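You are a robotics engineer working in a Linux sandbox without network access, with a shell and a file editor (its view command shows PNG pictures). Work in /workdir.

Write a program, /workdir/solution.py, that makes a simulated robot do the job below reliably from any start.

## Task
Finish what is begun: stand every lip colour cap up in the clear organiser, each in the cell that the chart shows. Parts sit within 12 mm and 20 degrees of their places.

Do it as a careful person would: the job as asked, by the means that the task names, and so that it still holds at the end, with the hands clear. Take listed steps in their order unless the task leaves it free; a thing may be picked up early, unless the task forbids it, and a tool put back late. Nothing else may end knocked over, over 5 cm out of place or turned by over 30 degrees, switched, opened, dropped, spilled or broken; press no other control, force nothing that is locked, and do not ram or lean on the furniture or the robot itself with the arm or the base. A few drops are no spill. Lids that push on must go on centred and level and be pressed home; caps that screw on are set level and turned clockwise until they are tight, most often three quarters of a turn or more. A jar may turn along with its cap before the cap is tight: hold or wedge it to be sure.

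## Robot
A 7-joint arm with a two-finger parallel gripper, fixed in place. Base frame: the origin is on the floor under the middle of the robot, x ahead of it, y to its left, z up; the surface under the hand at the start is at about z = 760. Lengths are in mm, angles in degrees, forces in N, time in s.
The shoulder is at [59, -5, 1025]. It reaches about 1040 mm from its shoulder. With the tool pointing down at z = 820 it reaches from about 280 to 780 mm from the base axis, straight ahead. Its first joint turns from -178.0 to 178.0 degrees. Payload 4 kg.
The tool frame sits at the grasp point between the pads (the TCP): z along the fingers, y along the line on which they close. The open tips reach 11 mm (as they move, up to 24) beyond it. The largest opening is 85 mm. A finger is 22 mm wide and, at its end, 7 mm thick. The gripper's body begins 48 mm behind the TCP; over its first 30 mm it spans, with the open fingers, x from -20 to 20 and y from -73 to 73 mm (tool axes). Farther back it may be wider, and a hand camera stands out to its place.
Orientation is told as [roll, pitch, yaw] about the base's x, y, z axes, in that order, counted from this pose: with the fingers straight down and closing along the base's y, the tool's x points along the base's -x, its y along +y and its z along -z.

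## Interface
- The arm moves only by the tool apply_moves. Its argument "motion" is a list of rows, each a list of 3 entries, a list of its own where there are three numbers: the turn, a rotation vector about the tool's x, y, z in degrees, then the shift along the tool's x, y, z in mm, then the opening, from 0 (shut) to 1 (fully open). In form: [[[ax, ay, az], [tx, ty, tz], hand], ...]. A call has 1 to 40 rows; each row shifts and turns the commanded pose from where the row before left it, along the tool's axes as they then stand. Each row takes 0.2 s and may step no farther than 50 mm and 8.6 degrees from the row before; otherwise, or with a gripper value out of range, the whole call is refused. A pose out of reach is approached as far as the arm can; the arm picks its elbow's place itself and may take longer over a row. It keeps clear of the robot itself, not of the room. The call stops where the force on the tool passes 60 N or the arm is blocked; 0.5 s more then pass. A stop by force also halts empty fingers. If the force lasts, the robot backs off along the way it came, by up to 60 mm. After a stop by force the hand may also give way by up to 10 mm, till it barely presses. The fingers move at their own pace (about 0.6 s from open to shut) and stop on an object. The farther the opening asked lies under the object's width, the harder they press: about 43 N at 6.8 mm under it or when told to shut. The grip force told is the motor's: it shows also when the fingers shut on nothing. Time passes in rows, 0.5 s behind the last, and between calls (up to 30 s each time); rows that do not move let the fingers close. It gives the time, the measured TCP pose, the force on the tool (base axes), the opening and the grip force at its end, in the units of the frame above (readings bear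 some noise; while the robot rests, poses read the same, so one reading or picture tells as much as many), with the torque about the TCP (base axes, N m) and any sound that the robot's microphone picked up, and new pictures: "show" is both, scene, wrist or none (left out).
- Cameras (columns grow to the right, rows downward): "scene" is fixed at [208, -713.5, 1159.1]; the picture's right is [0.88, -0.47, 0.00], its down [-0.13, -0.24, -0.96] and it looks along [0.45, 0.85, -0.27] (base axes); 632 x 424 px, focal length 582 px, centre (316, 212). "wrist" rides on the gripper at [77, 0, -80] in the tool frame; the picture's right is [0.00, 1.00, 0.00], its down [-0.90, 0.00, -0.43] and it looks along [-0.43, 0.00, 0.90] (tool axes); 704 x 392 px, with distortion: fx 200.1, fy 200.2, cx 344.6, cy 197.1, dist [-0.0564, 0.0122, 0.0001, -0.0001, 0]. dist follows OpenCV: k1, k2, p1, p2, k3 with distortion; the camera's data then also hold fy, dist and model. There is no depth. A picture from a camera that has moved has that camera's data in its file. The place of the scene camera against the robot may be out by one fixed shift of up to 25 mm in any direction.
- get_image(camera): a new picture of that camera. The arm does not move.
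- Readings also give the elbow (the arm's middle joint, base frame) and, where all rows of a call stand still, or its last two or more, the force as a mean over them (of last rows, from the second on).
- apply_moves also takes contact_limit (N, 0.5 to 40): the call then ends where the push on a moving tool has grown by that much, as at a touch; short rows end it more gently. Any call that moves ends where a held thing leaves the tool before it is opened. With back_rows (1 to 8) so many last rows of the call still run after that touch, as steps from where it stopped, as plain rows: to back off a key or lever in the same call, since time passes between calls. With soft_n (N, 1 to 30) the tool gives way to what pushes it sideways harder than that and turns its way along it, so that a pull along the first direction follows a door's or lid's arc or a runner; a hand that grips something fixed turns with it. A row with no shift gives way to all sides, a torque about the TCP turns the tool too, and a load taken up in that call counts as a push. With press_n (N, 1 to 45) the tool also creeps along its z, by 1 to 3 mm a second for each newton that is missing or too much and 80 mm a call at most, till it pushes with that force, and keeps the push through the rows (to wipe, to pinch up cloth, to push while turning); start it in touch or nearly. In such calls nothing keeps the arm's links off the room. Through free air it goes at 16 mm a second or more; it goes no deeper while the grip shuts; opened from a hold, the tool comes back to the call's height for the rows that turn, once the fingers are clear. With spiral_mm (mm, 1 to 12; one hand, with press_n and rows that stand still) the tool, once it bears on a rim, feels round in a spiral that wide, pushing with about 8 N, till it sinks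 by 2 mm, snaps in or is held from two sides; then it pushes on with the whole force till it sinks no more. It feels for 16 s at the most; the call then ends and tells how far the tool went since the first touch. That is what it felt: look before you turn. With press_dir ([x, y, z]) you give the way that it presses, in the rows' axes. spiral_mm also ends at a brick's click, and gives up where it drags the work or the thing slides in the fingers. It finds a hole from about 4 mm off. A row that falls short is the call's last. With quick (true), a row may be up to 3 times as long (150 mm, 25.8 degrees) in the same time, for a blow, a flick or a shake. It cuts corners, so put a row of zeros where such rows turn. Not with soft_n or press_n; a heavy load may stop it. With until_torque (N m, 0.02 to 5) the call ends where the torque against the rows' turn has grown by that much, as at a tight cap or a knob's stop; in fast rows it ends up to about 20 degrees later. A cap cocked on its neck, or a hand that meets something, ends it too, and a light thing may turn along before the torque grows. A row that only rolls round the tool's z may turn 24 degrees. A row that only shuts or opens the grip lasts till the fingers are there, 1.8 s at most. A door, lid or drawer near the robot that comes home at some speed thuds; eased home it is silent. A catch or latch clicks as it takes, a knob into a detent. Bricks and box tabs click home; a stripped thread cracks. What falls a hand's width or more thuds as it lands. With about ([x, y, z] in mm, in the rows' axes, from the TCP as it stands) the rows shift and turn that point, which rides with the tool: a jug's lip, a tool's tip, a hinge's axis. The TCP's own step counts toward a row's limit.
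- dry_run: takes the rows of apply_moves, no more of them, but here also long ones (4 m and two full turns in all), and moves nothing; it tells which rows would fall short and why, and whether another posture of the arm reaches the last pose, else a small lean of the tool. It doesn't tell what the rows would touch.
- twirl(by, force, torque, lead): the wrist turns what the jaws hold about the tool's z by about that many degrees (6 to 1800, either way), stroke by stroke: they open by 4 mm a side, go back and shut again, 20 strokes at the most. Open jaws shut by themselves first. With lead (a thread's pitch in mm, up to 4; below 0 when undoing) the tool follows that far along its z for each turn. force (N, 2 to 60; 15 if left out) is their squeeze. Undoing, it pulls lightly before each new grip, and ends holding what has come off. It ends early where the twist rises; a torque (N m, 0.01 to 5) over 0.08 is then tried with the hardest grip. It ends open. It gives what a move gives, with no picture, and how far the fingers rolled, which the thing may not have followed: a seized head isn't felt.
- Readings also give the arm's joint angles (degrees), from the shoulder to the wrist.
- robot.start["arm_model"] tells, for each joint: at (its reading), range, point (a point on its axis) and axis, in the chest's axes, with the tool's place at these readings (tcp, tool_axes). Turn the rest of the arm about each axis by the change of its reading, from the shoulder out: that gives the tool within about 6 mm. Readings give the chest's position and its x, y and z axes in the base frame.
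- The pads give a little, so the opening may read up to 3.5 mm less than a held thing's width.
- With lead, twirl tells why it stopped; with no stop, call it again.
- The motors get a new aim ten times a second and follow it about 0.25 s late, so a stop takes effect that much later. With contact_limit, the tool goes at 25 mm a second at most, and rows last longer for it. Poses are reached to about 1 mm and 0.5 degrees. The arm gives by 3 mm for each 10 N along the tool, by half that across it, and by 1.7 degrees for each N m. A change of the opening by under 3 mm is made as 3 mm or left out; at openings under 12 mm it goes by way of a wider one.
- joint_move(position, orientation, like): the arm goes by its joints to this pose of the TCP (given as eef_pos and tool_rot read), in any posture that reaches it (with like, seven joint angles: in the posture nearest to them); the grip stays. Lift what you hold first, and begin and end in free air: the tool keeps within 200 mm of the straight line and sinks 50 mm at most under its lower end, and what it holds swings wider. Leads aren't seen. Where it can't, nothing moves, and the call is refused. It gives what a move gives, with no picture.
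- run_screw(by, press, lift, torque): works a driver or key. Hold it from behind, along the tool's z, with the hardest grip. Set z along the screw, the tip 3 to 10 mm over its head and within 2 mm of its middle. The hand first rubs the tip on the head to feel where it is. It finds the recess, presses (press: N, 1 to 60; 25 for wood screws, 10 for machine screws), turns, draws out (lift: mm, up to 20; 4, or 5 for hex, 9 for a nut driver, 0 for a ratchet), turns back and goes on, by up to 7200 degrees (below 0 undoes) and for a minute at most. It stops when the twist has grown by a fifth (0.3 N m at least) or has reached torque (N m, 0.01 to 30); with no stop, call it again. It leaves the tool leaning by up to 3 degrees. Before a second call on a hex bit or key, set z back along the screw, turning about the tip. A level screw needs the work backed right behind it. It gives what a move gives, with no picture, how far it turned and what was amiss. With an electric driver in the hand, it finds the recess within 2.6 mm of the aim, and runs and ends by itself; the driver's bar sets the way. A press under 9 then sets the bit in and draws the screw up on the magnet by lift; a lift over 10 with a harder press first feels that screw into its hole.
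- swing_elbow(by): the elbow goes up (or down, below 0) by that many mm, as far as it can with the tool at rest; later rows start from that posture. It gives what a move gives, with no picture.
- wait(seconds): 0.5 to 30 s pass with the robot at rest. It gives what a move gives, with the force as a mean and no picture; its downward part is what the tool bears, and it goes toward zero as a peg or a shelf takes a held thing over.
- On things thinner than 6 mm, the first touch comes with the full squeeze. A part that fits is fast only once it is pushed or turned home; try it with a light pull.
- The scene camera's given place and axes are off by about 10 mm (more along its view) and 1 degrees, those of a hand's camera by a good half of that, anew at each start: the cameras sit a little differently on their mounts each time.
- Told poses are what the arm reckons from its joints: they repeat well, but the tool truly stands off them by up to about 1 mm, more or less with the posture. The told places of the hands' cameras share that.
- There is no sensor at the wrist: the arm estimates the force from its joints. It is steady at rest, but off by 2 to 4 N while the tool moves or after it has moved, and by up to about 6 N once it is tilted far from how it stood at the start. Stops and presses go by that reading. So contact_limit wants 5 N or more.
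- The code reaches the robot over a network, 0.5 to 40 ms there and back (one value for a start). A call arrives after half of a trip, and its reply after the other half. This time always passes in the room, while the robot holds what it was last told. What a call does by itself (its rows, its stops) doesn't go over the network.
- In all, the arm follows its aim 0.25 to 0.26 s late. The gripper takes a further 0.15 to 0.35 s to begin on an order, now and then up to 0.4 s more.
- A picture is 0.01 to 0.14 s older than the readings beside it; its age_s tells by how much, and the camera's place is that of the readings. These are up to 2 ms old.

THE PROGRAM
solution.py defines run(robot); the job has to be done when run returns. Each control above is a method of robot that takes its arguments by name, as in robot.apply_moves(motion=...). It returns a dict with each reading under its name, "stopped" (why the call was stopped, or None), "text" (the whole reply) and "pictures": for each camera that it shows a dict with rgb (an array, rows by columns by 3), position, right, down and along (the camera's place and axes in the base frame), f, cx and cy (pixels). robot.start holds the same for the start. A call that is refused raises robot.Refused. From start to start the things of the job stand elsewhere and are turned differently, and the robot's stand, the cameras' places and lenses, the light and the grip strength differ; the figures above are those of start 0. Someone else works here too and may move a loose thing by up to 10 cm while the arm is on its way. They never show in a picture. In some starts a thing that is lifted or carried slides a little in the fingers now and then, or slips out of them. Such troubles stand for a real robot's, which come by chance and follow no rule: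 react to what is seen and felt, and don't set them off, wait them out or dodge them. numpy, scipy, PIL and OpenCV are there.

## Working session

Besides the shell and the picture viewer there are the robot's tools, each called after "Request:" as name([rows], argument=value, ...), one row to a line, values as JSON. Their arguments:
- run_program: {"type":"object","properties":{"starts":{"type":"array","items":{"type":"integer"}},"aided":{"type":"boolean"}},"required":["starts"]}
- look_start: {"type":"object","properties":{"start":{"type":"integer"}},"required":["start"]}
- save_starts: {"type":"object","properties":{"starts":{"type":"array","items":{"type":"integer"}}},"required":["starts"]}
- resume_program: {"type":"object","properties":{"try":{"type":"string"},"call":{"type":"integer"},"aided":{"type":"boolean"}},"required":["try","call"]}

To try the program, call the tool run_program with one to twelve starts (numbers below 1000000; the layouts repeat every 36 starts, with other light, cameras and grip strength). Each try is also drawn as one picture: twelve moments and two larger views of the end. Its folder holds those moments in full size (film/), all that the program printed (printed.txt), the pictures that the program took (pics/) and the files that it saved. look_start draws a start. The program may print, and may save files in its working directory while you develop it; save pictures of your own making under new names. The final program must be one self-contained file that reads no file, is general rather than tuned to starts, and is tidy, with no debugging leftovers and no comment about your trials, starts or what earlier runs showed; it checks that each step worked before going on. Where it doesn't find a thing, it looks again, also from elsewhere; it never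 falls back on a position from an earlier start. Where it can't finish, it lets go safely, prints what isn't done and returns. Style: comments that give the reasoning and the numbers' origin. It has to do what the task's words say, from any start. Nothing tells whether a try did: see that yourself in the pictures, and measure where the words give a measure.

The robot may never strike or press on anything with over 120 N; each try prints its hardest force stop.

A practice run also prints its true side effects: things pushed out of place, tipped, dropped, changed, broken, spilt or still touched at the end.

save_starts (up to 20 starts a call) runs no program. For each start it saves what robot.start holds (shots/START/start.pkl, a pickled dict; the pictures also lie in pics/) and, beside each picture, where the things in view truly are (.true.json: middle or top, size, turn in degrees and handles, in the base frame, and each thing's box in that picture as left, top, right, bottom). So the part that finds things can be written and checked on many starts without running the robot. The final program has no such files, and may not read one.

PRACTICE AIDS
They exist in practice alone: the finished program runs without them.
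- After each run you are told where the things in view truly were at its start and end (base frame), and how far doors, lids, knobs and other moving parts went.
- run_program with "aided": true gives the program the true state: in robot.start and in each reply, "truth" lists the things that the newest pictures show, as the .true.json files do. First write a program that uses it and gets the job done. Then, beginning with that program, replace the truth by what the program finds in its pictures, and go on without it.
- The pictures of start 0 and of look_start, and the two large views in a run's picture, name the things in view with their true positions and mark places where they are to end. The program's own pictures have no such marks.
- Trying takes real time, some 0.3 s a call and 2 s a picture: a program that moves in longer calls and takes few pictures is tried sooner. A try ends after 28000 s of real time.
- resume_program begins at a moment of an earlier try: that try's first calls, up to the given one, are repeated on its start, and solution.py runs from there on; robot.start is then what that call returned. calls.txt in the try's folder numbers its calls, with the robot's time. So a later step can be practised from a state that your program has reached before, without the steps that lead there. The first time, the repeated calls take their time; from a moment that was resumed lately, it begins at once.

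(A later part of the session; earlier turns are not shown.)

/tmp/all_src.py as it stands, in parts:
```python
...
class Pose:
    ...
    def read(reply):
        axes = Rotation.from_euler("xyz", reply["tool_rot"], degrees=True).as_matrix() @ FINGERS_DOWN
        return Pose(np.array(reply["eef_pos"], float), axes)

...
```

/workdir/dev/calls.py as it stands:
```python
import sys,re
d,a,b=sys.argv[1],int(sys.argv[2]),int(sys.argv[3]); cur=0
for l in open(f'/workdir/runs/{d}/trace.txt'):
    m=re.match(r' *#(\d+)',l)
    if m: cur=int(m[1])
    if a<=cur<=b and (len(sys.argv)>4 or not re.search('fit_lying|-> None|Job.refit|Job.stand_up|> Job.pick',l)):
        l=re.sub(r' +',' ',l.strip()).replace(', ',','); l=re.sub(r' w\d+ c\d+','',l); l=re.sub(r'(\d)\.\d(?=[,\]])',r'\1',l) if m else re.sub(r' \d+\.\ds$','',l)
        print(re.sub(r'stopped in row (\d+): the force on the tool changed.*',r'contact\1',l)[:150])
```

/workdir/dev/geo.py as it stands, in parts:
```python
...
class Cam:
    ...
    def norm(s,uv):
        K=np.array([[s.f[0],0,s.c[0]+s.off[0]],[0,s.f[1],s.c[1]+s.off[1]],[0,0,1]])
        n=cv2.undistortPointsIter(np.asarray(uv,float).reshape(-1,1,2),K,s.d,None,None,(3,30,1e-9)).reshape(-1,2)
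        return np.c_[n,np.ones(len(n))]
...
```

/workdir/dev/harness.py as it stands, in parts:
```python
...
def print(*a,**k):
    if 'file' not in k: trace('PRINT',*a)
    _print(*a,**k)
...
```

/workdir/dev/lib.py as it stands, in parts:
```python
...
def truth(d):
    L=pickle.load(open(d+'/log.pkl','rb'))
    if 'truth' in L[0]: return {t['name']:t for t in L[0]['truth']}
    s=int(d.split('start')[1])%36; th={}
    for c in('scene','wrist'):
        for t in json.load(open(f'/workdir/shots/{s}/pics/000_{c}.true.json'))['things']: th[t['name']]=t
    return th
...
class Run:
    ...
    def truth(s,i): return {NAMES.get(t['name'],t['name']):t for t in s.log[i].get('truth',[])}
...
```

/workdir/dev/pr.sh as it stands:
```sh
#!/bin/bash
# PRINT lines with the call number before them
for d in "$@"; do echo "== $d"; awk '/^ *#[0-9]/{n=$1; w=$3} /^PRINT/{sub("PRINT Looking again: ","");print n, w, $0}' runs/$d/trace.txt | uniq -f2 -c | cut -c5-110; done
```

Request:
run_program(starts=[145,152,159,160,161,162,165,166,167,168,169,170], aided=true)

```text
start 145: the program ran to its end; ended at 1619 s after 640 calls; force stops 0; side effects: none; picture: runs/021_start145/film.png
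truly, at the start (base frame, mm): clear lipstick organiser middle [747.0, 14.0, 791.0], turned -91.0 degrees; black lipstick middle [580.0, 79.0, 770.0], turned -179.0 degrees; pale pink lemon-print lip gloss middle [661.0, 9.0, 769.0], turned 76.0 degrees; lilac-cap lip gloss middle [669.0, -117.0, 769.0], turned 22.0 degrees; peach lemon-print lip gloss middle [748.0, -141.0, 769.0], turned -97.0 degrees; square pink lipstick middle [721.0, -157.0, 771.0], turned -98.0 degrees; gold-cap lip gloss middle [776.0, -197.0, 768.0], turned -79.0 degrees; crusted cream lip oil middle [733.0, 231.0, 768.0], turned 81.0 degrees; silver-cap lip gloss middle [688.0, -68.0, 768.0], turned 24.0 degrees; purple lip cream middle [611.0, -125.0, 768.0], turned -26.0 degrees; coral and pink lip tint middle [670.0, 65.0, 768.0], turned -161.0 degrees; flower-cap lip gloss middle [656.0, 51.0, 767.0], turned 15.0 degrees; red-striped lip tint middle [681.0, -96.0, 769.0], turned 24.0 degrees; crusted white lip tint middle [737.0, 212.0, 766.0], turned 82.0 degrees; clear pink lip gloss middle [759.0, -94.0, 768.0], turned -96.0 degrees; short pink black-cap lip gloss middle [722.0, 174.0, 768.0], turned 83.0 degrees
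truly, at the end (base frame, mm): clear lipstick organiser middle [747.0, 14.0, 791.0], turned -91.0 degrees; black lipstick middle [712.0, 76.0, 776.0], turned -106.0 degrees; pale pink lemon-print lip gloss middle [711.0, 52.0, 786.0], turned -93.0 degrees; lilac-cap lip gloss middle [710.0, 27.0, 788.0], turned -72.0 degrees; peach lemon-print lip gloss middle [708.0, 2.0, 788.0], turned -128.0 degrees; square pink lipstick middle [709.0, -24.0, 776.0], turned -91.0 degrees; gold-cap lip gloss middle [709.0, -47.0, 789.0], turned -91.0 degrees; crusted cream lip oil middle [737.0, 77.0, 796.0], turned -43.0 degrees; purple lip cream middle [735.0, 27.0, 808.0], turned 120.0 degrees; coral and pink lip tint middle [735.0, 1.0, 807.0], turned -139.0 degrees; crusted white lip tint middle [762.0, 77.0, 813.0], turned -71.0 degrees; clear pink lip gloss middle [761.0, 53.0, 823.0], turned -93.0 degrees; frosted-cap lip tint middle [760.0, -25.0, 824.0], turned -63.0 degrees; pink-cap lip gloss middle [761.0, -50.0, 825.0], turned -92.0 degrees; square silver lip gloss middle [786.0, 75.0, 829.0], turned -91.0 degrees; square beige lip gloss middle [787.0, 50.0, 831.0], turned -91.0 degrees
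Looking again: short, black cap was hemmed in.
Looking again: slim white, crusted was hemmed in.
Looking again: dark red, grey cap slipped out of the fingers.
Looking again: red stripes is no longer where it was.
Looking again: cream, crusted is out of reach.
Looking again: coral and pink slipped out of the fingers.
All lip colours stand in their cells.

start 152: the program ran to its end; ended at 1972 s after 790 calls; force stops 0; side effects: none; picture: runs/021_start152/film.png
truly, at the start (base frame, mm): clear lipstick organiser middle [697.0, 64.0, 791.0], turned -91.0 degrees; black lipstick middle [517.0, 40.0, 770.0], turned -174.0 degrees; pale pink lemon-print lip gloss middle [611.0, 59.0, 769.0], turned 76.0 degrees; lilac-cap lip gloss middle [619.0, -67.0, 769.0], turned 22.0 degrees; peach lemon-print lip gloss middle [699.0, -91.0, 769.0], turned -97.0 degrees; square pink lipstick middle [664.0, -151.0, 771.0], turned -96.0 degrees; gold-cap lip gloss middle [784.0, -164.0, 768.0], turned -88.0 degrees; crusted cream lip oil middle [683.0, 281.0, 768.0], turned 81.0 degrees; silver-cap lip gloss middle [638.0, -18.0, 768.0], turned 24.0 degrees; purple lip cream middle [581.0, -23.0, 768.0], turned -13.0 degrees; coral and pink lip tint middle [620.0, 115.0, 768.0], turned -161.0 degrees; flower-cap lip gloss middle [606.0, 101.0, 767.0], turned 15.0 degrees; red-striped lip tint middle [631.0, -46.0, 769.0], turned 24.0 degrees; crusted white lip tint middle [687.0, 262.0, 766.0], turned 82.0 degrees; clear pink lip gloss middle [709.0, -44.0, 768.0], turned -96.0 degrees; short pink black-cap lip gloss middle [672.0, 224.0, 768.0], turned 83.0 degrees
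truly, at the end (base frame, mm): clear lipstick organiser middle [705.0, 65.0, 791.0], turned -87.0 degrees; black lipstick middle [666.0, 125.0, 776.0], turned -105.0 degrees; pale pink lemon-print lip gloss middle [667.0, 101.0, 786.0], turned -89.0 degrees; lilac-cap lip gloss middle [668.0, 77.0, 788.0], turned -89.0 degrees; peach lemon-print lip gloss middle [669.0, 50.0, 788.0], turned -91.0 degrees; square pink lipstick middle [669.0, 25.0, 776.0], turned -84.0 degrees; gold-cap lip gloss middle [671.0, 0.0, 789.0], turned -87.0 degrees; purple lip cream middle [692.0, 78.0, 808.0], turned -111.0 degrees; coral and pink lip tint middle [693.0, 52.0, 807.0], turned -86.0 degrees; red-striped lip tint middle [694.0, 2.0, 789.0], turned 166.0 degrees; frosted-cap lip tint middle [719.0, 25.0, 824.0], turned -34.0 degrees; pink-cap lip gloss middle [719.0, 2.0, 825.0], turned 128.0 degrees; square beige lip gloss middle [741.0, 104.0, 831.0], turned -87.0 degrees; orange lip gloss middle [744.0, 3.0, 832.0], turned -88.0 degrees; gold-cap lip gloss cap middle [671.0, 0.0, 811.0], turned -87.0 degrees; pink-cap lip gloss cap middle [719.0, 2.0, 854.0], turned 128.0 degrees
Looking again: short, black cap was hemmed in.
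Looking again: short, black cap was hemmed in.
Looking again: long, black cap was hemmed in.
Looking again: long, black cap was hemmed in.
Looking again: slim white, crusted was hemmed in.
Looking again: slim white, crusted looks like another from close by.
Looking again: red stripes was hemmed in.
Looking again: red stripes was hemmed in.
All lip colours stand in their cells.

start 159: the program ran to its end; ended at 1591 s after 629 calls; force stops 0; side effects: none; picture: runs/021_start159/film.png
truly, at the start (base frame, mm): clear lipstick organiser middle [697.0, 64.0, 791.0], turned -91.0 degrees; black lipstick middle [524.0, 93.0, 770.0], turned -172.0 degrees; pale pink lemon-print lip gloss middle [611.0, 59.0, 769.0], turned 76.0 degrees; lilac-cap lip gloss middle [607.0, -120.0, 769.0], turned 1.0 degrees; peach lemon-print lip gloss middle [699.0, -90.0, 769.0], turned -97.0 degrees; square pink lipstick middle [804.0, -114.0, 771.0], turned -92.0 degrees; gold-cap lip gloss middle [721.0, -162.0, 768.0], turned -85.0 degrees; crusted cream lip oil middle [683.0, 281.0, 768.0], turned 81.0 degrees; silver-cap lip gloss middle [638.0, -18.0, 768.0], turned 24.0 degrees; purple lip cream middle [578.0, -44.0, 768.0], turned -1.0 degrees; coral and pink lip tint middle [620.0, 115.0, 768.0], turned -161.0 degrees; flower-cap lip gloss middle [578.0, 124.0, 767.0], turned 16.0 degrees; red-striped lip tint middle [631.0, -45.0, 769.0], turned 24.0 degrees; crusted white lip tint middle [687.0, 262.0, 766.0], turned 82.0 degrees; clear pink lip gloss middle [709.0, -44.0, 768.0], turned -96.0 degrees; short pink black-cap lip gloss middle [672.0, 225.0, 768.0], turned 83.0 degrees
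truly, at the end (base frame, mm): clear lipstick organiser middle [697.0, 64.0, 791.0], turned -91.0 degrees; black lipstick middle [661.0, 126.0, 776.0], turned -110.0 degrees; pale pink lemon-print lip gloss middle [661.0, 102.0, 786.0], turned -93.0 degrees; lilac-cap lip gloss middle [659.0, 77.0, 788.0], turned -81.0 degrees; peach lemon-print lip gloss middle [659.0, 52.0, 788.0], turned -111.0 degrees; square pink lipstick middle [659.0, 27.0, 776.0], turned -90.0 degrees; gold-cap lip gloss middle [658.0, 2.0, 789.0], turned -91.0 degrees; crusted cream lip oil middle [686.0, 127.0, 796.0], turned -159.0 degrees; silver-cap lip gloss middle [686.0, 105.0, 803.0], turned -81.0 degrees; purple lip cream middle [684.0, 76.0, 808.0], turned -141.0 degrees; coral and pink lip tint middle [687.0, 55.0, 806.0], turned -89.0 degrees; crusted white lip tint middle [712.0, 125.0, 813.0], turned 42.0 degrees; clear pink lip gloss middle [711.0, 101.0, 823.0], turned -93.0 degrees; long red black-cap lip gloss middle [709.0, 51.0, 813.0], turned -20.0 degrees; frosted-cap lip tint middle [709.0, 25.0, 824.0], turned -44.0 degrees; pink-cap lip gloss middle [708.0, 0.0, 825.0], turned -91.0 degrees
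Looking again: short, black cap was hemmed in.
Looking again: short, black cap was hemmed in.
Looking again: long, black cap was hemmed in.
All lip colours stand in their cells.

start 160: the program ran to its end; ended at 1791 s after 708 calls; force stops 0; side effects: none; picture: runs/021_start160/film.png
truly, at the start (base frame, mm): clear lipstick organiser middle [697.0, -36.0, 791.0], turned -91.0 degrees; black lipstick middle [537.0, 55.0, 770.0], turned -173.0 degrees; pale pink lemon-print lip gloss middle [611.0, -41.0, 769.0], turned 76.0 degrees; lilac-cap lip gloss middle [619.0, -167.0, 769.0], turned 22.0 degrees; peach lemon-print lip gloss middle [680.0, -199.0, 769.0], turned -93.0 degrees; square pink lipstick middle [643.0, -254.0, 771.0], turned -86.0 degrees; gold-cap lip gloss middle [766.0, -257.0, 768.0], turned -75.0 degrees; crusted cream lip oil middle [683.0, 181.0, 768.0], turned 81.0 degrees; silver-cap lip gloss middle [638.0, -118.0, 768.0], turned 24.0 degrees; purple lip cream middle [554.0, -166.0, 768.0], turned -27.0 degrees; coral and pink lip tint middle [620.0, 15.0, 768.0], turned -161.0 degrees; flower-cap lip gloss middle [606.0, 1.0, 767.0], turned 15.0 degrees; red-striped lip tint middle [631.0, -146.0, 769.0], turned 24.0 degrees; crusted white lip tint middle [687.0, 162.0, 766.0], turned 82.0 degrees; clear pink lip gloss middle [709.0, -144.0, 768.0], turned -96.0 degrees; short pink black-cap lip gloss middle [672.0, 124.0, 768.0], turned 83.0 degrees
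truly, at the end (base frame, mm): clear lipstick organiser middle [704.0, -33.0, 791.0], turned -89.0 degrees; black lipstick middle [666.0, 28.0, 776.0], turned -107.0 degrees; pale pink lemon-print lip gloss middle [666.0, 3.0, 786.0], turned -71.0 degrees; lilac-cap lip gloss middle [666.0, -21.0, 788.0], turned -92.0 degrees; peach lemon-print lip gloss middle [668.0, -47.0, 788.0], turned -110.0 degrees; square pink lipstick middle [667.0, -73.0, 776.0], turned -90.0 degrees; gold-cap lip gloss middle [668.0, -96.0, 789.0], turned -89.0 degrees; crusted cream lip oil middle [689.0, 29.0, 796.0], turned -148.0 degrees; purple lip cream middle [691.0, -21.0, 808.0], turned -143.0 degrees; coral and pink lip tint middle [692.0, -47.0, 807.0], turned -139.0 degrees; crusted white lip tint middle [716.0, 28.0, 813.0], turned -61.0 degrees; clear pink lip gloss middle [715.0, 1.0, 823.0], turned -89.0 degrees; long red black-cap lip gloss middle [717.0, -45.0, 813.0], turned -38.0 degrees; frosted-cap lip tint middle [718.0, -72.0, 824.0], turned -2.0 degrees; pink-cap lip gloss middle [717.0, -100.0, 825.0], turned -89.0 degrees; square silver lip gloss middle [740.0, 29.0, 829.0], turned -89.0 degrees
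Looking again: short, black cap was hemmed in.
Looking again: short, black cap was hemmed in.
Looking again: long, black cap was hemmed in.
Looking again: red stripes was hemmed in.
Looking again: red stripes was hemmed in.
Looking again: cream, crusted is out of reach.
Looking again: coral and pink was hemmed in.
All lip colours stand in their cells.

start 161: the program ran to its end; ended at 1483 s after 592 calls; force stops 0; side effects: none; picture: runs/021_start161/film.png
truly, at the start (base frame, mm): clear lipstick organiser middle [697.0, 64.0, 791.0], turned -91.0 degrees; black lipstick middle [533.0, 142.0, 770.0], turned -152.0 degrees; pale pink lemon-print lip gloss middle [611.0, 59.0, 769.0], turned 76.0 degrees; lilac-cap lip gloss middle [619.0, -67.0, 769.0], turned 23.0 degrees; peach lemon-print lip gloss middle [699.0, -90.0, 769.0], turned -97.0 degrees; square pink lipstick middle [739.0, -139.0, 771.0], turned -96.0 degrees; gold-cap lip gloss middle [643.0, -149.0, 768.0], turned -87.0 degrees; crusted cream lip oil middle [683.0, 281.0, 768.0], turned 81.0 degrees; silver-cap lip gloss middle [638.0, -18.0, 768.0], turned 24.0 degrees; purple lip cream middle [523.0, -24.0, 768.0], turned -35.0 degrees; coral and pink lip tint middle [620.0, 115.0, 768.0], turned -161.0 degrees; flower-cap lip gloss middle [606.0, 102.0, 767.0], turned 16.0 degrees; red-striped lip tint middle [631.0, -45.0, 769.0], turned 24.0 degrees; crusted white lip tint middle [687.0, 262.0, 766.0], turned 82.0 degrees; clear pink lip gloss middle [709.0, -44.0, 768.0], turned -96.0 degrees; short pink black-cap lip gloss middle [672.0, 225.0, 768.0], turned 83.0 degrees
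truly, at the end (base frame, mm): clear lipstick organiser middle [698.0, 64.0, 791.0], turned -91.0 degrees; black lipstick middle [661.0, 127.0, 776.0], turned -108.0 degrees; pale pink lemon-print lip gloss middle [660.0, 103.0, 786.0], turned -91.0 degrees; lilac-cap lip gloss middle [661.0, 78.0, 788.0], turned -94.0 degrees; peach lemon-print lip gloss middle [662.0, 52.0, 788.0], turned -94.0 degrees; square pink lipstick middle [660.0, 27.0, 776.0], turned -91.0 degrees; gold-cap lip gloss middle [660.0, 3.0, 789.0], turned -92.0 degrees; crusted cream lip oil middle [686.0, 127.0, 796.0], turned -18.0 degrees; purple lip cream middle [685.0, 78.0, 808.0], turned -132.0 degrees; coral and pink lip tint middle [685.0, 52.0, 807.0], turned -123.0 degrees; crusted white lip tint middle [711.0, 127.0, 813.0], turned -92.0 degrees; clear pink lip gloss middle [710.0, 101.0, 823.0], turned -91.0 degrees; short pink black-cap lip gloss middle [711.0, 79.0, 806.0], turned -92.0 degrees; long red black-cap lip gloss middle [710.0, 52.0, 813.0], turned -92.0 degrees; frosted-cap lip tint middle [711.0, 27.0, 824.0], turned -91.0 degrees; pink-cap lip gloss middle [709.0, -1.0, 825.0], turned -92.0 degrees
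Looking again: long, black cap was hemmed in.
Looking again: cream, crusted is out of reach.
All lip colours stand in their cells.

start 162: the program ran to its end; ended at 1549 s after 624 calls; force stops 0; side effects: none; picture: runs/021_start162/film.png
truly, at the start (base frame, mm): clear lipstick organiser middle [747.0, 64.0, 791.0], turned -91.0 degrees; black lipstick middle [589.0, 157.0, 770.0], turned 168.0 degrees; pale pink lemon-print lip gloss middle [661.0, 59.0, 769.0], turned 76.0 degrees; lilac-cap lip gloss middle [669.0, -67.0, 769.0], turned 22.0 degrees; peach lemon-print lip gloss middle [749.0, -91.0, 769.0], turned -97.0 degrees; square pink lipstick middle [721.0, -107.0, 771.0], turned -98.0 degrees; gold-cap lip gloss middle [704.0, -159.0, 768.0], turned -85.0 degrees; crusted cream lip oil middle [733.0, 281.0, 768.0], turned 81.0 degrees; silver-cap lip gloss middle [688.0, -18.0, 768.0], turned 24.0 degrees; purple lip cream middle [581.0, -42.0, 768.0], turned -43.0 degrees; coral and pink lip tint middle [670.0, 115.0, 768.0], turned -161.0 degrees; flower-cap lip gloss middle [656.0, 101.0, 767.0], turned 15.0 degrees; red-striped lip tint middle [681.0, -46.0, 769.0], turned 24.0 degrees; crusted white lip tint middle [737.0, 262.0, 766.0], turned 82.0 degrees; clear pink lip gloss middle [759.0, -44.0, 768.0], turned -96.0 degrees; short pink black-cap lip gloss middle [722.0, 224.0, 768.0], turned 83.0 degrees
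truly, at the end (base frame, mm): clear lipstick organiser middle [747.0, 64.0, 791.0], turned -91.0 degrees; black lipstick middle [710.0, 127.0, 776.0], turned -109.0 degrees; pale pink lemon-print lip gloss middle [711.0, 101.0, 786.0], turned -90.0 degrees; lilac-cap lip gloss middle [711.0, 76.0, 788.0], turned -89.0 degrees; peach lemon-print lip gloss middle [710.0, 52.0, 788.0], turned -114.0 degrees; square pink lipstick middle [708.0, 26.0, 776.0], turned -92.0 degrees; gold-cap lip gloss middle [709.0, 2.0, 789.0], turned -101.0 degrees; crusted cream lip oil middle [735.0, 127.0, 796.0], turned 100.0 degrees; purple lip cream middle [736.0, 77.0, 808.0], turned 114.0 degrees; coral and pink lip tint middle [734.0, 52.0, 807.0], turned -89.0 degrees; crusted white lip tint middle [761.0, 126.0, 813.0], turned 2.0 degrees; clear pink lip gloss middle [762.0, 101.0, 823.0], turned -93.0 degrees; frosted-cap lip tint middle [760.0, 23.0, 824.0], turned -27.0 degrees; pink-cap lip gloss middle [759.0, -1.0, 825.0], turned -93.0 degrees; square silver lip gloss middle [786.0, 125.0, 829.0], turned -91.0 degrees; square beige lip gloss middle [785.0, 100.0, 831.0], turned -94.0 degrees
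Looking again: short, black cap was hemmed in.
Looking again: slim white, crusted was hemmed in.
Looking again: red stripes is no longer where it was.
All lip colours stand in their cells.

start 165: the program ran to its end; ended at 1643 s after 628 calls; force stops 0; side effects: none; picture: runs/021_start165/film.png
truly, at the start (base frame, mm): clear lipstick organiser middle [708.0, -35.0, 791.0], turned -89.0 degrees; black lipstick middle [561.0, 49.0, 770.0], turned -173.0 degrees; pale pink lemon-print lip gloss middle [611.0, -41.0, 769.0], turned 76.0 degrees; lilac-cap lip gloss middle [619.0, -167.0, 769.0], turned 22.0 degrees; peach lemon-print lip gloss middle [698.0, -191.0, 769.0], turned -97.0 degrees; square pink lipstick middle [585.0, -233.0, 771.0], turned -82.0 degrees; gold-cap lip gloss middle [715.0, -256.0, 768.0], turned -92.0 degrees; crusted cream lip oil middle [683.0, 181.0, 768.0], turned 81.0 degrees; silver-cap lip gloss middle [638.0, -118.0, 768.0], turned 24.0 degrees; purple lip cream middle [562.0, -157.0, 768.0], turned 4.0 degrees; coral and pink lip tint middle [620.0, 15.0, 768.0], turned -161.0 degrees; flower-cap lip gloss middle [606.0, 1.0, 767.0], turned 15.0 degrees; red-striped lip tint middle [631.0, -146.0, 769.0], turned 24.0 degrees; crusted white lip tint middle [687.0, 162.0, 766.0], turned 82.0 degrees; clear pink lip gloss middle [709.0, -144.0, 768.0], turned -96.0 degrees; short pink black-cap lip gloss middle [672.0, 124.0, 768.0], turned 83.0 degrees
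truly, at the end (base frame, mm): clear lipstick organiser middle [708.0, -35.0, 791.0], turned -89.0 degrees; black lipstick middle [669.0, 27.0, 776.0], turned -108.0 degrees; pale pink lemon-print lip gloss middle [669.0, 1.0, 786.0], turned -92.0 degrees; lilac-cap lip gloss middle [670.0, -22.0, 788.0], turned -96.0 degrees; peach lemon-print lip gloss middle [671.0, -48.0, 788.0], turned -118.0 degrees; square pink lipstick middle [671.0, -74.0, 776.0], turned -89.0 degrees; gold-cap lip gloss middle [672.0, -98.0, 789.0], turned -88.0 degrees; silver-cap lip gloss middle [694.0, 4.0, 803.0], turned -58.0 degrees; purple lip cream middle [696.0, -22.0, 808.0], turned -107.0 degrees; coral and pink lip tint middle [699.0, -52.0, 806.0], turned -132.0 degrees; red-striped lip tint middle [697.0, -97.0, 789.0], turned -141.0 degrees; clear pink lip gloss middle [719.0, 5.0, 823.0], turned -88.0 degrees; short pink black-cap lip gloss middle [720.0, -22.0, 806.0], turned -138.0 degrees; long red black-cap lip gloss middle [721.0, -47.0, 813.0], turned 13.0 degrees; frosted-cap lip tint middle [721.0, -74.0, 824.0], turned -64.0 degrees; pink-cap lip gloss middle [722.0, -101.0, 825.0], turned -96.0 degrees
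Looking again: square beige slipped out of the fingers.
Looking again: mauve, pink cap slipped out of the fingers.
Looking again: short, black cap was hemmed in.
Looking again: cream, crusted was hemmed in.
Looking again: red stripes is no longer where it was.
Looking again: red stripes slipped out of the fingers.
Looking again: all purple slipped out of the fingers.
All lip colours stand in their cells.

start 166: the program ran to its end; ended at 2283 s after 872 calls; force stops 0; side effects: none; picture: runs/021_start166/film.png
truly, at the start (base frame, mm): clear lipstick organiser middle [697.0, -86.0, 791.0], turned -91.0 degrees; black lipstick middle [504.0, -78.0, 770.0], turned -152.0 degrees; pale pink lemon-print lip gloss middle [611.0, -91.0, 769.0], turned 76.0 degrees; lilac-cap lip gloss middle [619.0, -217.0, 769.0], turned 22.0 degrees; peach lemon-print lip gloss middle [698.0, -241.0, 769.0], turned -97.0 degrees; square pink lipstick middle [671.0, -257.0, 771.0], turned -98.0 degrees; gold-cap lip gloss middle [693.0, -310.0, 768.0], turned -91.0 degrees; crusted cream lip oil middle [683.0, 131.0, 768.0], turned 81.0 degrees; silver-cap lip gloss middle [638.0, -168.0, 768.0], turned 24.0 degrees; purple lip cream middle [557.0, -217.0, 768.0], turned -34.0 degrees; coral and pink lip tint middle [620.0, -35.0, 768.0], turned -161.0 degrees; flower-cap lip gloss middle [606.0, -49.0, 767.0], turned 15.0 degrees; red-striped lip tint middle [631.0, -196.0, 769.0], turned 24.0 degrees; crusted white lip tint middle [687.0, 112.0, 766.0], turned 82.0 degrees; clear pink lip gloss middle [709.0, -194.0, 768.0], turned -96.0 degrees; short pink black-cap lip gloss middle [672.0, 74.0, 768.0], turned 83.0 degrees
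truly, at the end (base frame, mm): clear lipstick organiser middle [697.0, -86.0, 791.0], turned -91.0 degrees; black lipstick middle [661.0, -23.0, 776.0], turned -110.0 degrees; pale pink lemon-print lip gloss middle [660.0, -49.0, 786.0], turned -89.0 degrees; lilac-cap lip gloss middle [660.0, -72.0, 788.0], turned -93.0 degrees; peach lemon-print lip gloss middle [660.0, -98.0, 788.0], turned -113.0 degrees; square pink lipstick middle [659.0, -123.0, 776.0], turned -91.0 degrees; gold-cap lip gloss middle [659.0, -146.0, 789.0], turned -89.0 degrees; silver-cap lip gloss middle [685.0, -45.0, 803.0], turned -79.0 degrees; purple lip cream middle [685.0, -72.0, 808.0], turned -143.0 degrees; coral and pink lip tint middle [684.0, -98.0, 807.0], turned -92.0 degrees; red-striped lip tint middle [264.0, -123.0, 769.0], turned -17.0 degrees; frosted-cap lip tint middle [710.0, -123.0, 824.0], turned -80.0 degrees; pink-cap lip gloss middle [709.0, -149.0, 825.0], turned -93.0 degrees; square beige lip gloss middle [734.0, -50.0, 831.0], turned -91.0 degrees; tulip-top lip gloss middle [735.0, -75.0, 831.0], turned -91.0 degrees; slim black lip gloss middle [734.0, -125.0, 832.0], turned -91.0 degrees
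Looking again: short, black cap was hemmed in.
Looking again: long, black cap was hemmed in.
Looking again: red stripes is no longer where it was.
Looking again: red stripes is out of reach.
Looking again: red stripes is not in sight.
Looking again: red stripes is out of reach.
Looking again: red stripes is out of reach.
Looking again: red stripes is not in sight.
Looking again: red stripes is out of reach.
Looking again: red stripes is out of reach.
Looking again: red stripes is not in sight.
Looking again: red stripes is out of reach.
Looking again: red stripes is out of reach.
Looking again: red stripes is not in sight.
Looking again: red stripes is out of reach.
Looking again: red stripes is out of reach.
Looking again: red stripes is out of reach.
Looking again: red stripes is out of reach.
Looking again: red stripes is out of reach.
Looking again: red stripes is out of reach.
Looking again: red stripes is out of reach.
Looking again: red stripes is out of reach.
Looking again: red stripes is out of reach.
Looking again: red stripes is out of reach.
Looking again: red stripes is out of reach.
Looking again: red stripes is out of reach.
Looking again: red stripes is out of reach.
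Not seen standing in its cell: red stripes

start 167: the program ran to its end; ended at 1708 s after 677 calls; force stops 0; side effects: none; picture: runs/021_start167/film.png
truly, at the start (base frame, mm): clear lipstick organiser middle [697.0, -36.0, 791.0], turned -91.0 degrees; black lipstick middle [534.0, -19.0, 770.0], turned 170.0 degrees; pale pink lemon-print lip gloss middle [611.0, -41.0, 769.0], turned 76.0 degrees; lilac-cap lip gloss middle [619.0, -167.0, 769.0], turned 22.0 degrees; peach lemon-print lip gloss middle [750.0, -197.0, 769.0], turned -98.0 degrees; square pink lipstick middle [629.0, -227.0, 771.0], turned -105.0 degrees; gold-cap lip gloss middle [740.0, -258.0, 768.0], turned -94.0 degrees; crusted cream lip oil middle [683.0, 181.0, 768.0], turned 81.0 degrees; silver-cap lip gloss middle [638.0, -118.0, 768.0], turned 24.0 degrees; purple lip cream middle [546.0, -152.0, 768.0], turned -27.0 degrees; coral and pink lip tint middle [620.0, 15.0, 768.0], turned -161.0 degrees; flower-cap lip gloss middle [606.0, 1.0, 767.0], turned 15.0 degrees; red-striped lip tint middle [631.0, -146.0, 769.0], turned 24.0 degrees; crusted white lip tint middle [687.0, 162.0, 766.0], turned 82.0 degrees; clear pink lip gloss middle [709.0, -144.0, 768.0], turned -96.0 degrees; short pink black-cap lip gloss middle [672.0, 124.0, 768.0], turned 83.0 degrees
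truly, at the end (base frame, mm): clear lipstick organiser middle [697.0, -36.0, 791.0], turned -91.0 degrees; black lipstick middle [661.0, 28.0, 776.0], turned -108.0 degrees; pale pink lemon-print lip gloss middle [662.0, 3.0, 786.0], turned -102.0 degrees; lilac-cap lip gloss middle [661.0, -23.0, 788.0], turned -92.0 degrees; peach lemon-print lip gloss middle [660.0, -48.0, 788.0], turned -111.0 degrees; square pink lipstick middle [660.0, -74.0, 776.0], turned -92.0 degrees; gold-cap lip gloss middle [660.0, -98.0, 789.0], turned -76.0 degrees; crusted cream lip oil middle [686.0, 26.0, 796.0], turned -93.0 degrees; purple lip cream middle [685.0, -21.0, 808.0], turned -132.0 degrees; coral and pink lip tint middle [686.0, -48.0, 807.0], turned -92.0 degrees; crusted white lip tint middle [712.0, 25.0, 813.0], turned -3.0 degrees; clear pink lip gloss middle [712.0, 0.0, 823.0], turned -90.0 degrees; pink-cap lip gloss middle [710.0, -103.0, 825.0], turned -93.0 degrees; square silver lip gloss middle [736.0, 25.0, 829.0], turned -91.0 degrees; square beige lip gloss middle [736.0, -1.0, 831.0], turned -91.0 degrees; tulip-top lip gloss middle [735.0, -25.0, 831.0], turned -91.0 degrees
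Looking again: long, black cap was hemmed in.
Looking again: short, black cap slipped out of the fingers.
Looking again: slim white, crusted slipped out of the fingers.
Looking again: red stripes slipped out of the fingers.
Looking again: cream, crusted slipped out of the fingers.
Looking again: brown, gold cap slipped out of the fingers.
All lip colours stand in their cells.

start 168: the program ran to its end; ended at 1503 s after 595 calls; force stops 0; side effects: none; picture: runs/021_start168/film.png
truly, at the start (base frame, mm): clear lipstick organiser middle [708.0, -32.0, 791.0], turned -90.0 degrees; black lipstick middle [518.0, 11.0, 770.0], turned -160.0 degrees; pale pink lemon-print lip gloss middle [611.0, -41.0, 769.0], turned 76.0 degrees; lilac-cap lip gloss middle [619.0, -167.0, 769.0], turned 22.0 degrees; peach lemon-print lip gloss middle [698.0, -191.0, 769.0], turned -97.0 degrees; square pink lipstick middle [670.0, -219.0, 771.0], turned -120.0 degrees; gold-cap lip gloss middle [770.0, -240.0, 768.0], turned -100.0 degrees; crusted cream lip oil middle [683.0, 181.0, 768.0], turned 81.0 degrees; silver-cap lip gloss middle [638.0, -118.0, 768.0], turned 24.0 degrees; purple lip cream middle [566.0, -182.0, 768.0], turned -9.0 degrees; coral and pink lip tint middle [620.0, 15.0, 768.0], turned -161.0 degrees; flower-cap lip gloss middle [606.0, 1.0, 767.0], turned 15.0 degrees; red-striped lip tint middle [631.0, -146.0, 769.0], turned 24.0 degrees; crusted white lip tint middle [687.0, 162.0, 766.0], turned 82.0 degrees; clear pink lip gloss middle [709.0, -144.0, 768.0], turned -96.0 degrees; short pink black-cap lip gloss middle [672.0, 124.0, 768.0], turned 83.0 degrees
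truly, at the end (base frame, mm): clear lipstick organiser middle [708.0, -32.0, 791.0], turned -90.0 degrees; black lipstick middle [672.0, 31.0, 776.0], turned -112.0 degrees; pale pink lemon-print lip gloss middle [671.0, 4.0, 786.0], turned -91.0 degrees; lilac-cap lip gloss middle [672.0, -21.0, 788.0], turned 107.0 degrees; peach lemon-print lip gloss middle [671.0, -45.0, 788.0], turned -121.0 degrees; square pink lipstick middle [670.0, -69.0, 776.0], turned -90.0 degrees; gold-cap lip gloss middle [671.0, -94.0, 789.0], turned -92.0 degrees; crusted cream lip oil middle [697.0, 30.0, 796.0], turned -172.0 degrees; silver-cap lip gloss middle [696.0, 9.0, 803.0], turned -134.0 degrees; purple lip cream middle [697.0, -18.0, 808.0], turned -130.0 degrees; coral and pink lip tint middle [696.0, -43.0, 807.0], turned -113.0 degrees; crusted white lip tint middle [722.0, 30.0, 813.0], turned 63.0 degrees; clear pink lip gloss middle [722.0, 5.0, 823.0], turned -89.0 degrees; frosted-cap lip tint middle [722.0, -67.0, 824.0], turned -89.0 degrees; pink-cap lip gloss middle [722.0, -96.0, 825.0], turned -93.0 degrees; square silver lip gloss middle [746.0, 30.0, 829.0], turned -90.0 degrees
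Looking again: short, black cap was hemmed in.
Looking again: long, black cap was hemmed in.
Looking again: lilac cap, no lemon slipped out of the fingers.
All lip colours stand in their cells.

start 169: the program ran to its end; ended at 2836 s after 1084 calls; force stops 0; side effects: none; picture: runs/021_start169/film.png
truly, at the start (base frame, mm): clear lipstick organiser middle [697.0, 14.0, 791.0], turned -91.0 degrees; black lipstick middle [531.0, 74.0, 770.0], turned -172.0 degrees; pale pink lemon-print lip gloss middle [611.0, 9.0, 769.0], turned 76.0 degrees; lilac-cap lip gloss middle [612.0, -127.0, 769.0], turned 24.0 degrees; peach lemon-print lip gloss middle [706.0, -142.0, 769.0], turned -95.0 degrees; square pink lipstick middle [624.0, -187.0, 771.0], turned -94.0 degrees; gold-cap lip gloss middle [802.0, -181.0, 768.0], turned -84.0 degrees; crusted cream lip oil middle [683.0, 231.0, 768.0], turned 81.0 degrees; silver-cap lip gloss middle [638.0, -68.0, 768.0], turned 24.0 degrees; purple lip cream middle [546.0, -82.0, 768.0], turned 1.0 degrees; coral and pink lip tint middle [620.0, 65.0, 768.0], turned -161.0 degrees; flower-cap lip gloss middle [606.0, 52.0, 767.0], turned 16.0 degrees; red-striped lip tint middle [631.0, -95.0, 769.0], turned 24.0 degrees; crusted white lip tint middle [687.0, 212.0, 766.0], turned 82.0 degrees; clear pink lip gloss middle [709.0, -94.0, 768.0], turned -96.0 degrees; short pink black-cap lip gloss middle [672.0, 175.0, 768.0], turned 83.0 degrees
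truly, at the end (base frame, mm): clear lipstick organiser middle [725.0, 18.0, 791.0], turned -87.0 degrees; black lipstick middle [682.0, 79.0, 776.0], turned -104.0 degrees; pale pink lemon-print lip gloss middle [683.0, 54.0, 786.0], turned -73.0 degrees; lilac-cap lip gloss middle [688.0, 27.0, 788.0], turned -84.0 degrees; peach lemon-print lip gloss middle [595.0, 262.0, 785.0], turned 95.0 degrees; square pink lipstick middle [690.0, -23.0, 776.0], turned -176.0 degrees; gold-cap lip gloss middle [691.0, -48.0, 789.0], turned -85.0 degrees; crusted cream lip oil middle [708.0, 80.0, 796.0], turned 144.0 degrees; silver-cap lip gloss middle [710.0, 57.0, 803.0], turned -86.0 degrees; purple lip cream middle [713.0, 29.0, 808.0], turned -143.0 degrees; coral and pink lip tint middle [716.0, 1.0, 807.0], turned -126.0 degrees; crusted white lip tint middle [733.0, 81.0, 813.0], turned -85.0 degrees; clear pink lip gloss middle [734.0, 57.0, 823.0], turned -86.0 degrees; long red black-cap lip gloss middle [739.0, 10.0, 814.0], turned -104.0 degrees; frosted-cap lip tint middle [733.0, -22.0, 824.0], turned -79.0 degrees; pink-cap lip gloss middle [743.0, -45.0, 825.0], turned -84.0 degrees
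Looking again: short, black cap was hemmed in.
Looking again: long, black cap was hemmed in.
Looking again: the organiser is no longer where it was.
Looking again: the organiser is not in sight.
Looking again: the organiser is not in sight.
Looking again: the organiser is no longer where it was.
Looking again: the organiser is not in sight.
Looking again: peach, lemon slipped out of the fingers.
Looking again: the organiser is not in sight.
Looking again: peach, lemon is not in sight.
Looking again: peach, lemon is not in sight.
Looking again: peach, lemon is not in sight.
Looking again: peach, lemon is not in sight.
Looking again: square pink lipstick slipped out of the fingers.
Looking again: the fingers did not shut on square pink lipstick.
Looking again: the organiser is no longer where it was.
Looking again: peach, lemon is not in sight.
Looking again: peach, lemon is not in sight.
Looking again: peach, lemon is not in sight.
Not seen standing in its cell: peach, lemon

start 170: the program ran to its end; ended at 1634 s after 641 calls; force stops 0; side effects: none; picture: runs/021_start170/film.png
truly, at the start (base frame, mm): clear lipstick organiser middle [741.0, 13.0, 791.0], turned -89.0 degrees; black lipstick middle [547.0, 87.0, 770.0], turned -152.0 degrees; pale pink lemon-print lip gloss middle [611.0, 9.0, 769.0], turned 76.0 degrees; lilac-cap lip gloss middle [619.0, -117.0, 769.0], turned 22.0 degrees; peach lemon-print lip gloss middle [698.0, -141.0, 769.0], turned -97.0 degrees; square pink lipstick middle [719.0, -182.0, 771.0], turned -102.0 degrees; gold-cap lip gloss middle [594.0, -192.0, 768.0], turned -92.0 degrees; crusted cream lip oil middle [683.0, 231.0, 768.0], turned 81.0 degrees; silver-cap lip gloss middle [638.0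, -68.0, 768.0], turned 24.0 degrees; purple lip cream middle [545.0, -74.0, 768.0], turned -13.0 degrees; coral and pink lip tint middle [620.0, 65.0, 768.0], turned -161.0 degrees; flower-cap lip gloss middle [606.0, 51.0, 767.0], turned 15.0 degrees; red-striped lip tint middle [631.0, -96.0, 769.0], turned 24.0 degrees; crusted white lip tint middle [687.0, 212.0, 766.0], turned 82.0 degrees; clear pink lip gloss middle [709.0, -94.0, 768.0], turned -96.0 degrees; short pink black-cap lip gloss middle [672.0, 174.0, 768.0], turned 83.0 degrees
truly, at the end (base frame, mm): clear lipstick organiser middle [741.0, 13.0, 791.0], turned -89.0 degrees; black lipstick middle [702.0, 75.0, 776.0], turned -112.0 degrees; pale pink lemon-print lip gloss middle [704.0, 49.0, 786.0], turned -92.0 degrees; lilac-cap lip gloss middle [704.0, 23.0, 788.0], turned -87.0 degrees; peach lemon-print lip gloss middle [705.0, 0.0, 788.0], turned -110.0 degrees; square pink lipstick middle [704.0, -25.0, 776.0], turned -89.0 degrees; gold-cap lip gloss middle [707.0, -51.0, 789.0], turned -91.0 degrees; purple lip cream middle [729.0, 27.0, 808.0], turned -129.0 degrees; coral and pink lip tint middle [729.0, 1.0, 807.0], turned -112.0 degrees; red-striped lip tint middle [729.0, -50.0, 789.0], turned 84.0 degrees; clear pink lip gloss middle [754.0, 53.0, 823.0], turned -90.0 degrees; frosted-cap lip tint middle [756.0, -24.0, 824.0], turned 41.0 degrees; pink-cap lip gloss middle [757.0, -51.0, 825.0], turned 34.0 degrees; square silver lip gloss middle [777.0, 76.0, 829.0], turned -89.0 degrees; square beige lip gloss middle [779.0, 52.0, 831.0], turned -89.0 degrees; tulip-top lip gloss middle [778.0, 26.0, 831.0], turned -89.0 degrees
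Looking again: long, black cap was hemmed in.
Looking again: short, black cap slipped out of the fingers.
Looking again: dark red, grey cap slipped out of the fingers.
Looking again: dark red, grey cap was hemmed in.
Looking again: red stripes is no longer where it was.
All lip colours stand in their cells.
```

```bash
cd /workdir; bash dev/pr.sh 021_start166 021_start169 | head -50; cat > /tmp/track.py <<'EOF'
exec(open('/workdir/dev/lib.py').read())
R=Run(sys.argv[1]); key=sys.argv[2]; last=None
for i,r in enumerate(R.log):
    t=next((t for n,t in R.truth(i).items() if key in n and not n.endswith(' cap') or n==key),None)
    if not t: continue
    p=np.r_[t['centre'],t['yaw'],t['tilt']]
    if last is None or np.linalg.norm(p[:3]-last[:3])>float(sys.argv[3]): print(i,r['clock'],p,r.get('belief',{}).get('ctx'),r['eef_pos']); last=p
EOF
export OMP_NUM_THREADS=1; python /tmp/track.py 021_start166 "red stripes" 3; python /tmp/track.py 021_start169 organiser 1.5
```

```text
== 021_start166
  1 #77 w422 short, black cap was hemmed in.
  1 #111 w609 long, black cap was hemmed in.
  1 #277 w1247 red stripes is no longer where it was.
  1 #288 w1278 red stripes is out of reach.
  1 #305 w1374 red stripes is not in sight.
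  2 #317 w1410 red stripes is out of reach.
  1 #345 w1554 red stripes is not in sight.
  2 #357 w1590 red stripes is out of reach.
  1 #385 w1732 red stripes is not in sight.
  2 #397 w1767 red stripes is out of reach.
  1 #707 w2726 red stripes is not in sight.
 13 #719 w2768 red stripes is out of reach.
  1 #872 w3211 PRINT Not seen standing in its cell: red stripes
== 021_start169
  1 #78 w364 short, black cap was hemmed in.
  1 #111 w560 long, black cap was hemmed in.
  1 #473 w1956 the organiser is no longer where it was.
  2 #495 w2030 the organiser is not in sight.
  1 #530 w2149 the organiser is no longer where it was.
  1 #548 w2211 the organiser is not in sight.
  1 #568 w2279 peach, lemon slipped out of the fingers.
  1 #579 w2314 the organiser is not in sight.
  4 #597 w2380 peach, lemon is not in sight.
  1 #774 w3050 square pink lipstick slipped out of the fingers.
  1 #809 w3149 the fingers did not shut on square pink lipstick.
  1 #1007 w4096 the organiser is no longer where it was.
  3 #1025 w4177 peach, lemon is not in sight.
  1 #1084 w4478 PRINT Not seen standing in its cell: peach, lemon
0 0.0 [ 631. -196.  769.   24.   90.] None [475.4, 263.3, 1066.9]
268 706.4 [ 498. -190.  769.  -16.   90.] ['Job.advance', 'Job.take'] [615.5, -122.4, 785.9]
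269 707.5 [ 356. -150.  769.  164.   90.] ['Job.advance', 'Job.take'] [616.0, -123.0, 832.0]
270 709.6 [ 264. -123.  769.  -17.   90.] ['Job.lay_down'] [547.2, -110.1, 856.9]
0 0.0 [697.  14. 791. -91.   0.] None [378.6, 261.1, 1123.8]
473 1191.6 [724.  12. 791. -85.   0.] ['Job.advance', 'Job.insert'] [647.6, 3.3, 881.4]
909 2290.6 [725.  17. 791. -86.   0.] ['Job.advance', 'Job.insert'] [679.2, -29.6, 897.5]
```

```bash
cd /workdir && python dev/calls.py 021_start166 262 272; echo; python dev/calls.py 021_start169 463 476
```

```text
#262 apply [619,320,829] [-0,0,-152] F [0,1,-1] g 27.3 0.1 J [29 57 0 55 0 68 -3]
> Job.advance red stripes
standing_grip -> G(P[ 604.2 -141.7 781.5][ 0. 62. 112.8] w18.0 room-7.0 cost10.2)
carrying_grip -> G(P[ 633.5 -210. 785. ][ 0. 0. 112.8] w19.0 room-3.4 cost6.9)
carrying_grip -> G(P[ 614. -122.3 785.1][ 0. 0. 115.4] w20.0 room0.0 cost3.3)
>> Job.aim <red,silver cap [ 631. -154.5 767.5] h115.4 z0.00> G(P[ 614. -122.3 785.1][ 0. 0. 115.4] w20.0 room0.0 cost3.3)
Route.plan -> ((P[592.5 306.2 854.7][ -0.2 0.3 -152.9]),[-12.6 36.8 -0. 92. 0. 51.2 -52. ],(P[ 545.4 -108.6 855.1][ 0. 0. 115.4],P[ 614. -122.3 830.1]
#263 apply [592,305,855] [-0,0,-152] F [0,-0,-0] g 27.3 0.0 J [29 51 -1 63 0 66 -3]
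#264 joint [545,-108,855] [-0,0,115] F [0,1,-2] g 27.3 0.1 J [-12 37 1 92 -1 51 -51]
#265 apply [614,-122,829] [0,-0,115] F [-1,0,-0] g 85.3 0.0 J [-12 47 2 77 -2 57 -51] PIC
carrying_grip -> G(P[ 615.9 -122.6 786.8][ -0. -12. 111.6] w18.0 room-0.3 cost3.1)
Job.aim -> (<red,silver cap [ 628.8 -151.3 767.5] h111.6 z0.00>,G(P[ 615.9 -122.6 786.8][ -0. -12. 111.6] w18.0 room-0.3 cost3.1),.)
>> Job.take <red,silver cap [ 628.8 -151.3 767.5] h111.6 z0.00> G(P[ 615.9 -122.6 786.8][ -0. -12. 111.6] w18.0 room-0.3 cost3.1)
#266 apply [616,-122,813] [0,-11,111] F [-1,-1,-0] g 17.7 0.1 J [-18 53 -2 67 -8 67 -47]
#267 apply [615,-122,785] [0,-11,111] F [0,-0,1] g 17.7 0.0 J [-18 55 -2 69 -8 64 -47]
#268 apply [615,-122,785] [0,-11,111] F [0,0,1] g 15.1 42.6 J [-18 55 -2 69 -8 64 -47]
#269 apply [616,-123,832] [0,-11,111] F [1,0,0] g 15.1 42.9 J [-18 52 -2 66 -8 69 -48] PIC
> Job.lay_down
free_spot -> P[590.9 262.1 785.9][ 0. -11.9 -156.1]
Route.plan -> ((P[ 547.4 -109.3 857. ][ -0. -11.9 111.7]),[26.6 40.4 -0. 86. -0.6 65.5 -2.3],(P[472.1 209.4 855.9][ 0. -11.9 -156.1],P[590.9 262.1 830
#270 apply [547,-110,856] [-0,-12,111] F [0,-2,-1] g 15.1 43.2 J [-20 42 -2 83 -9 63 -46]
#271 joint [472,209,856] [-0,-11,-156] F [0,-2,1] g 15.1 43.2 J [26 40 0 86 -1 66 -2]
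#272 apply [591,262,807] [0,-12,-156] F [-0,0,1] g 15.1 42.4 J [26 61 1 52 -1 79 -2]

#463 joint [616,245,946] [-0,61,-158] F [0,0,-0] g 27.7 0.1 J [ 19 32 -8 127 -8 -41 8]
#464 apply [616,245,826] [0,62,-157] F [0,0,-0] g 85.1 0.0 J [ 20 52 -7 127 -5 -62 7] PIC
standing_grip -> G(P[615.3 245.8 781.5][ -0. 62. -157.9] w26.0 room3.0 cost0.0)
Job.aim -> (<peach,lemon [649.1 259.6 769. ] h-157.9 z0.00>,G(P[615.3 245.8 781.5][ -0. 62. -157.9] w26.0 room3.0 cost0.0),.)
has_rival -> False
>> Job.take <peach,lemon [649.1 259.6 769. ] h-157.9 z0.00> G(P[615.3 245.8 781.5][ -0. 62. -157.9] w26.0 room3.0 cost0.0)
#465 apply [614,246,807] [-0,61,-157] F [-0,-0,-0] g 26.2 0.0 J [ 20 55 -7 127 -4 -64 6]
#466 apply [615,245,780] [-0,62,-158] F [0,2,-0] g 26.2 0.0 J [ 20 60 -7 126 -4 -68 6]
#467 apply [615,245,781] [-0,62,-158] F [0,2,-0] g 18.2 44.9 J [ 20 60 -7 126 -4 -68 6]
#468 apply [615,246,826] [-0,62,-158] F [-0,0,0] g 17.9 44.9 J [ 20 52 -7 127 -5 -62 6] PIC
>> Job.insert
seating -> (0.50,0.00)
Route.plan -> ((P[615.1 246.1 851.6][ -0.2 62. -158.2]),[-13.1 23.5 -18.7 115. 32.8 17.1 146.8],(P[578. 3. 907.2][ -0. -27.8 -1.5],P[648. 3.4 882.2][ 
#469 apply [615,246,851] [-0,62,-158] F [0,0,-1] g 17.9 44.3 J [ 20 48 -8 128 -6 -58 7]
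#470 joint [614,218,855] [42,32,-92] F [-0,-0,-1] g 17.9 44.7 J [ 10 40 -10 124 9 -34 51]
#471 joint [603,137,871] [38,-8,-54] F [1,2,-1] g 17.9 44.7 J [ -2 32 -15 119 24 -8 97]
#472 joint [577,3,907] [0,-27,-1] F [0,1,-0] g 17.9 44.8 J [-14 24 -20 114 34 18 145]
#473 apply [647,3,881] [-0,-27,-1] F [-0,2,-0] g 17.9 44.8 J [-12 34 -19 103 37 20 146] PIC
Scene.locate -> (0.53,P[698.8 13.5 760. ][180. 0. 176.])
Scene.locate -> (1.04,P[723.7 9.9 760. ][-180. 0. -179.4])
PRINT Looking again: the organiser is no longer where it was.
> Job.lay_down
free_spot -> P[616.5 246.6 781. ][ -0.4 62.2 -158.6]
Route.plan -> ((P[577.6 2.9 906.4][ -0.3 -27.7 -1.1]),[ 21.3 48.6 -5.3 120.5 -5.7 -51.5 5.5],(P[653.7 261.4 851. ][ -0.4 62.2 -158.6],P[616.5 246.6 82
#474 apply [577,3,906] [-0,-27,-1] F [0,-0,-0] g 17.9 44.5 J [-15 24 -21 115 36 18 144]
#475 joint [615,137,873] [37,-8,-54] F [1,0,-0] g 17.9 44.7 J [ -3 33 -16 116 18 -6 102]
#476 joint [640,223,858] [42,31,-92] F [0,0,0] g 17.9 44.6 J [ 10 41 -10 118 10 -29 51]
```

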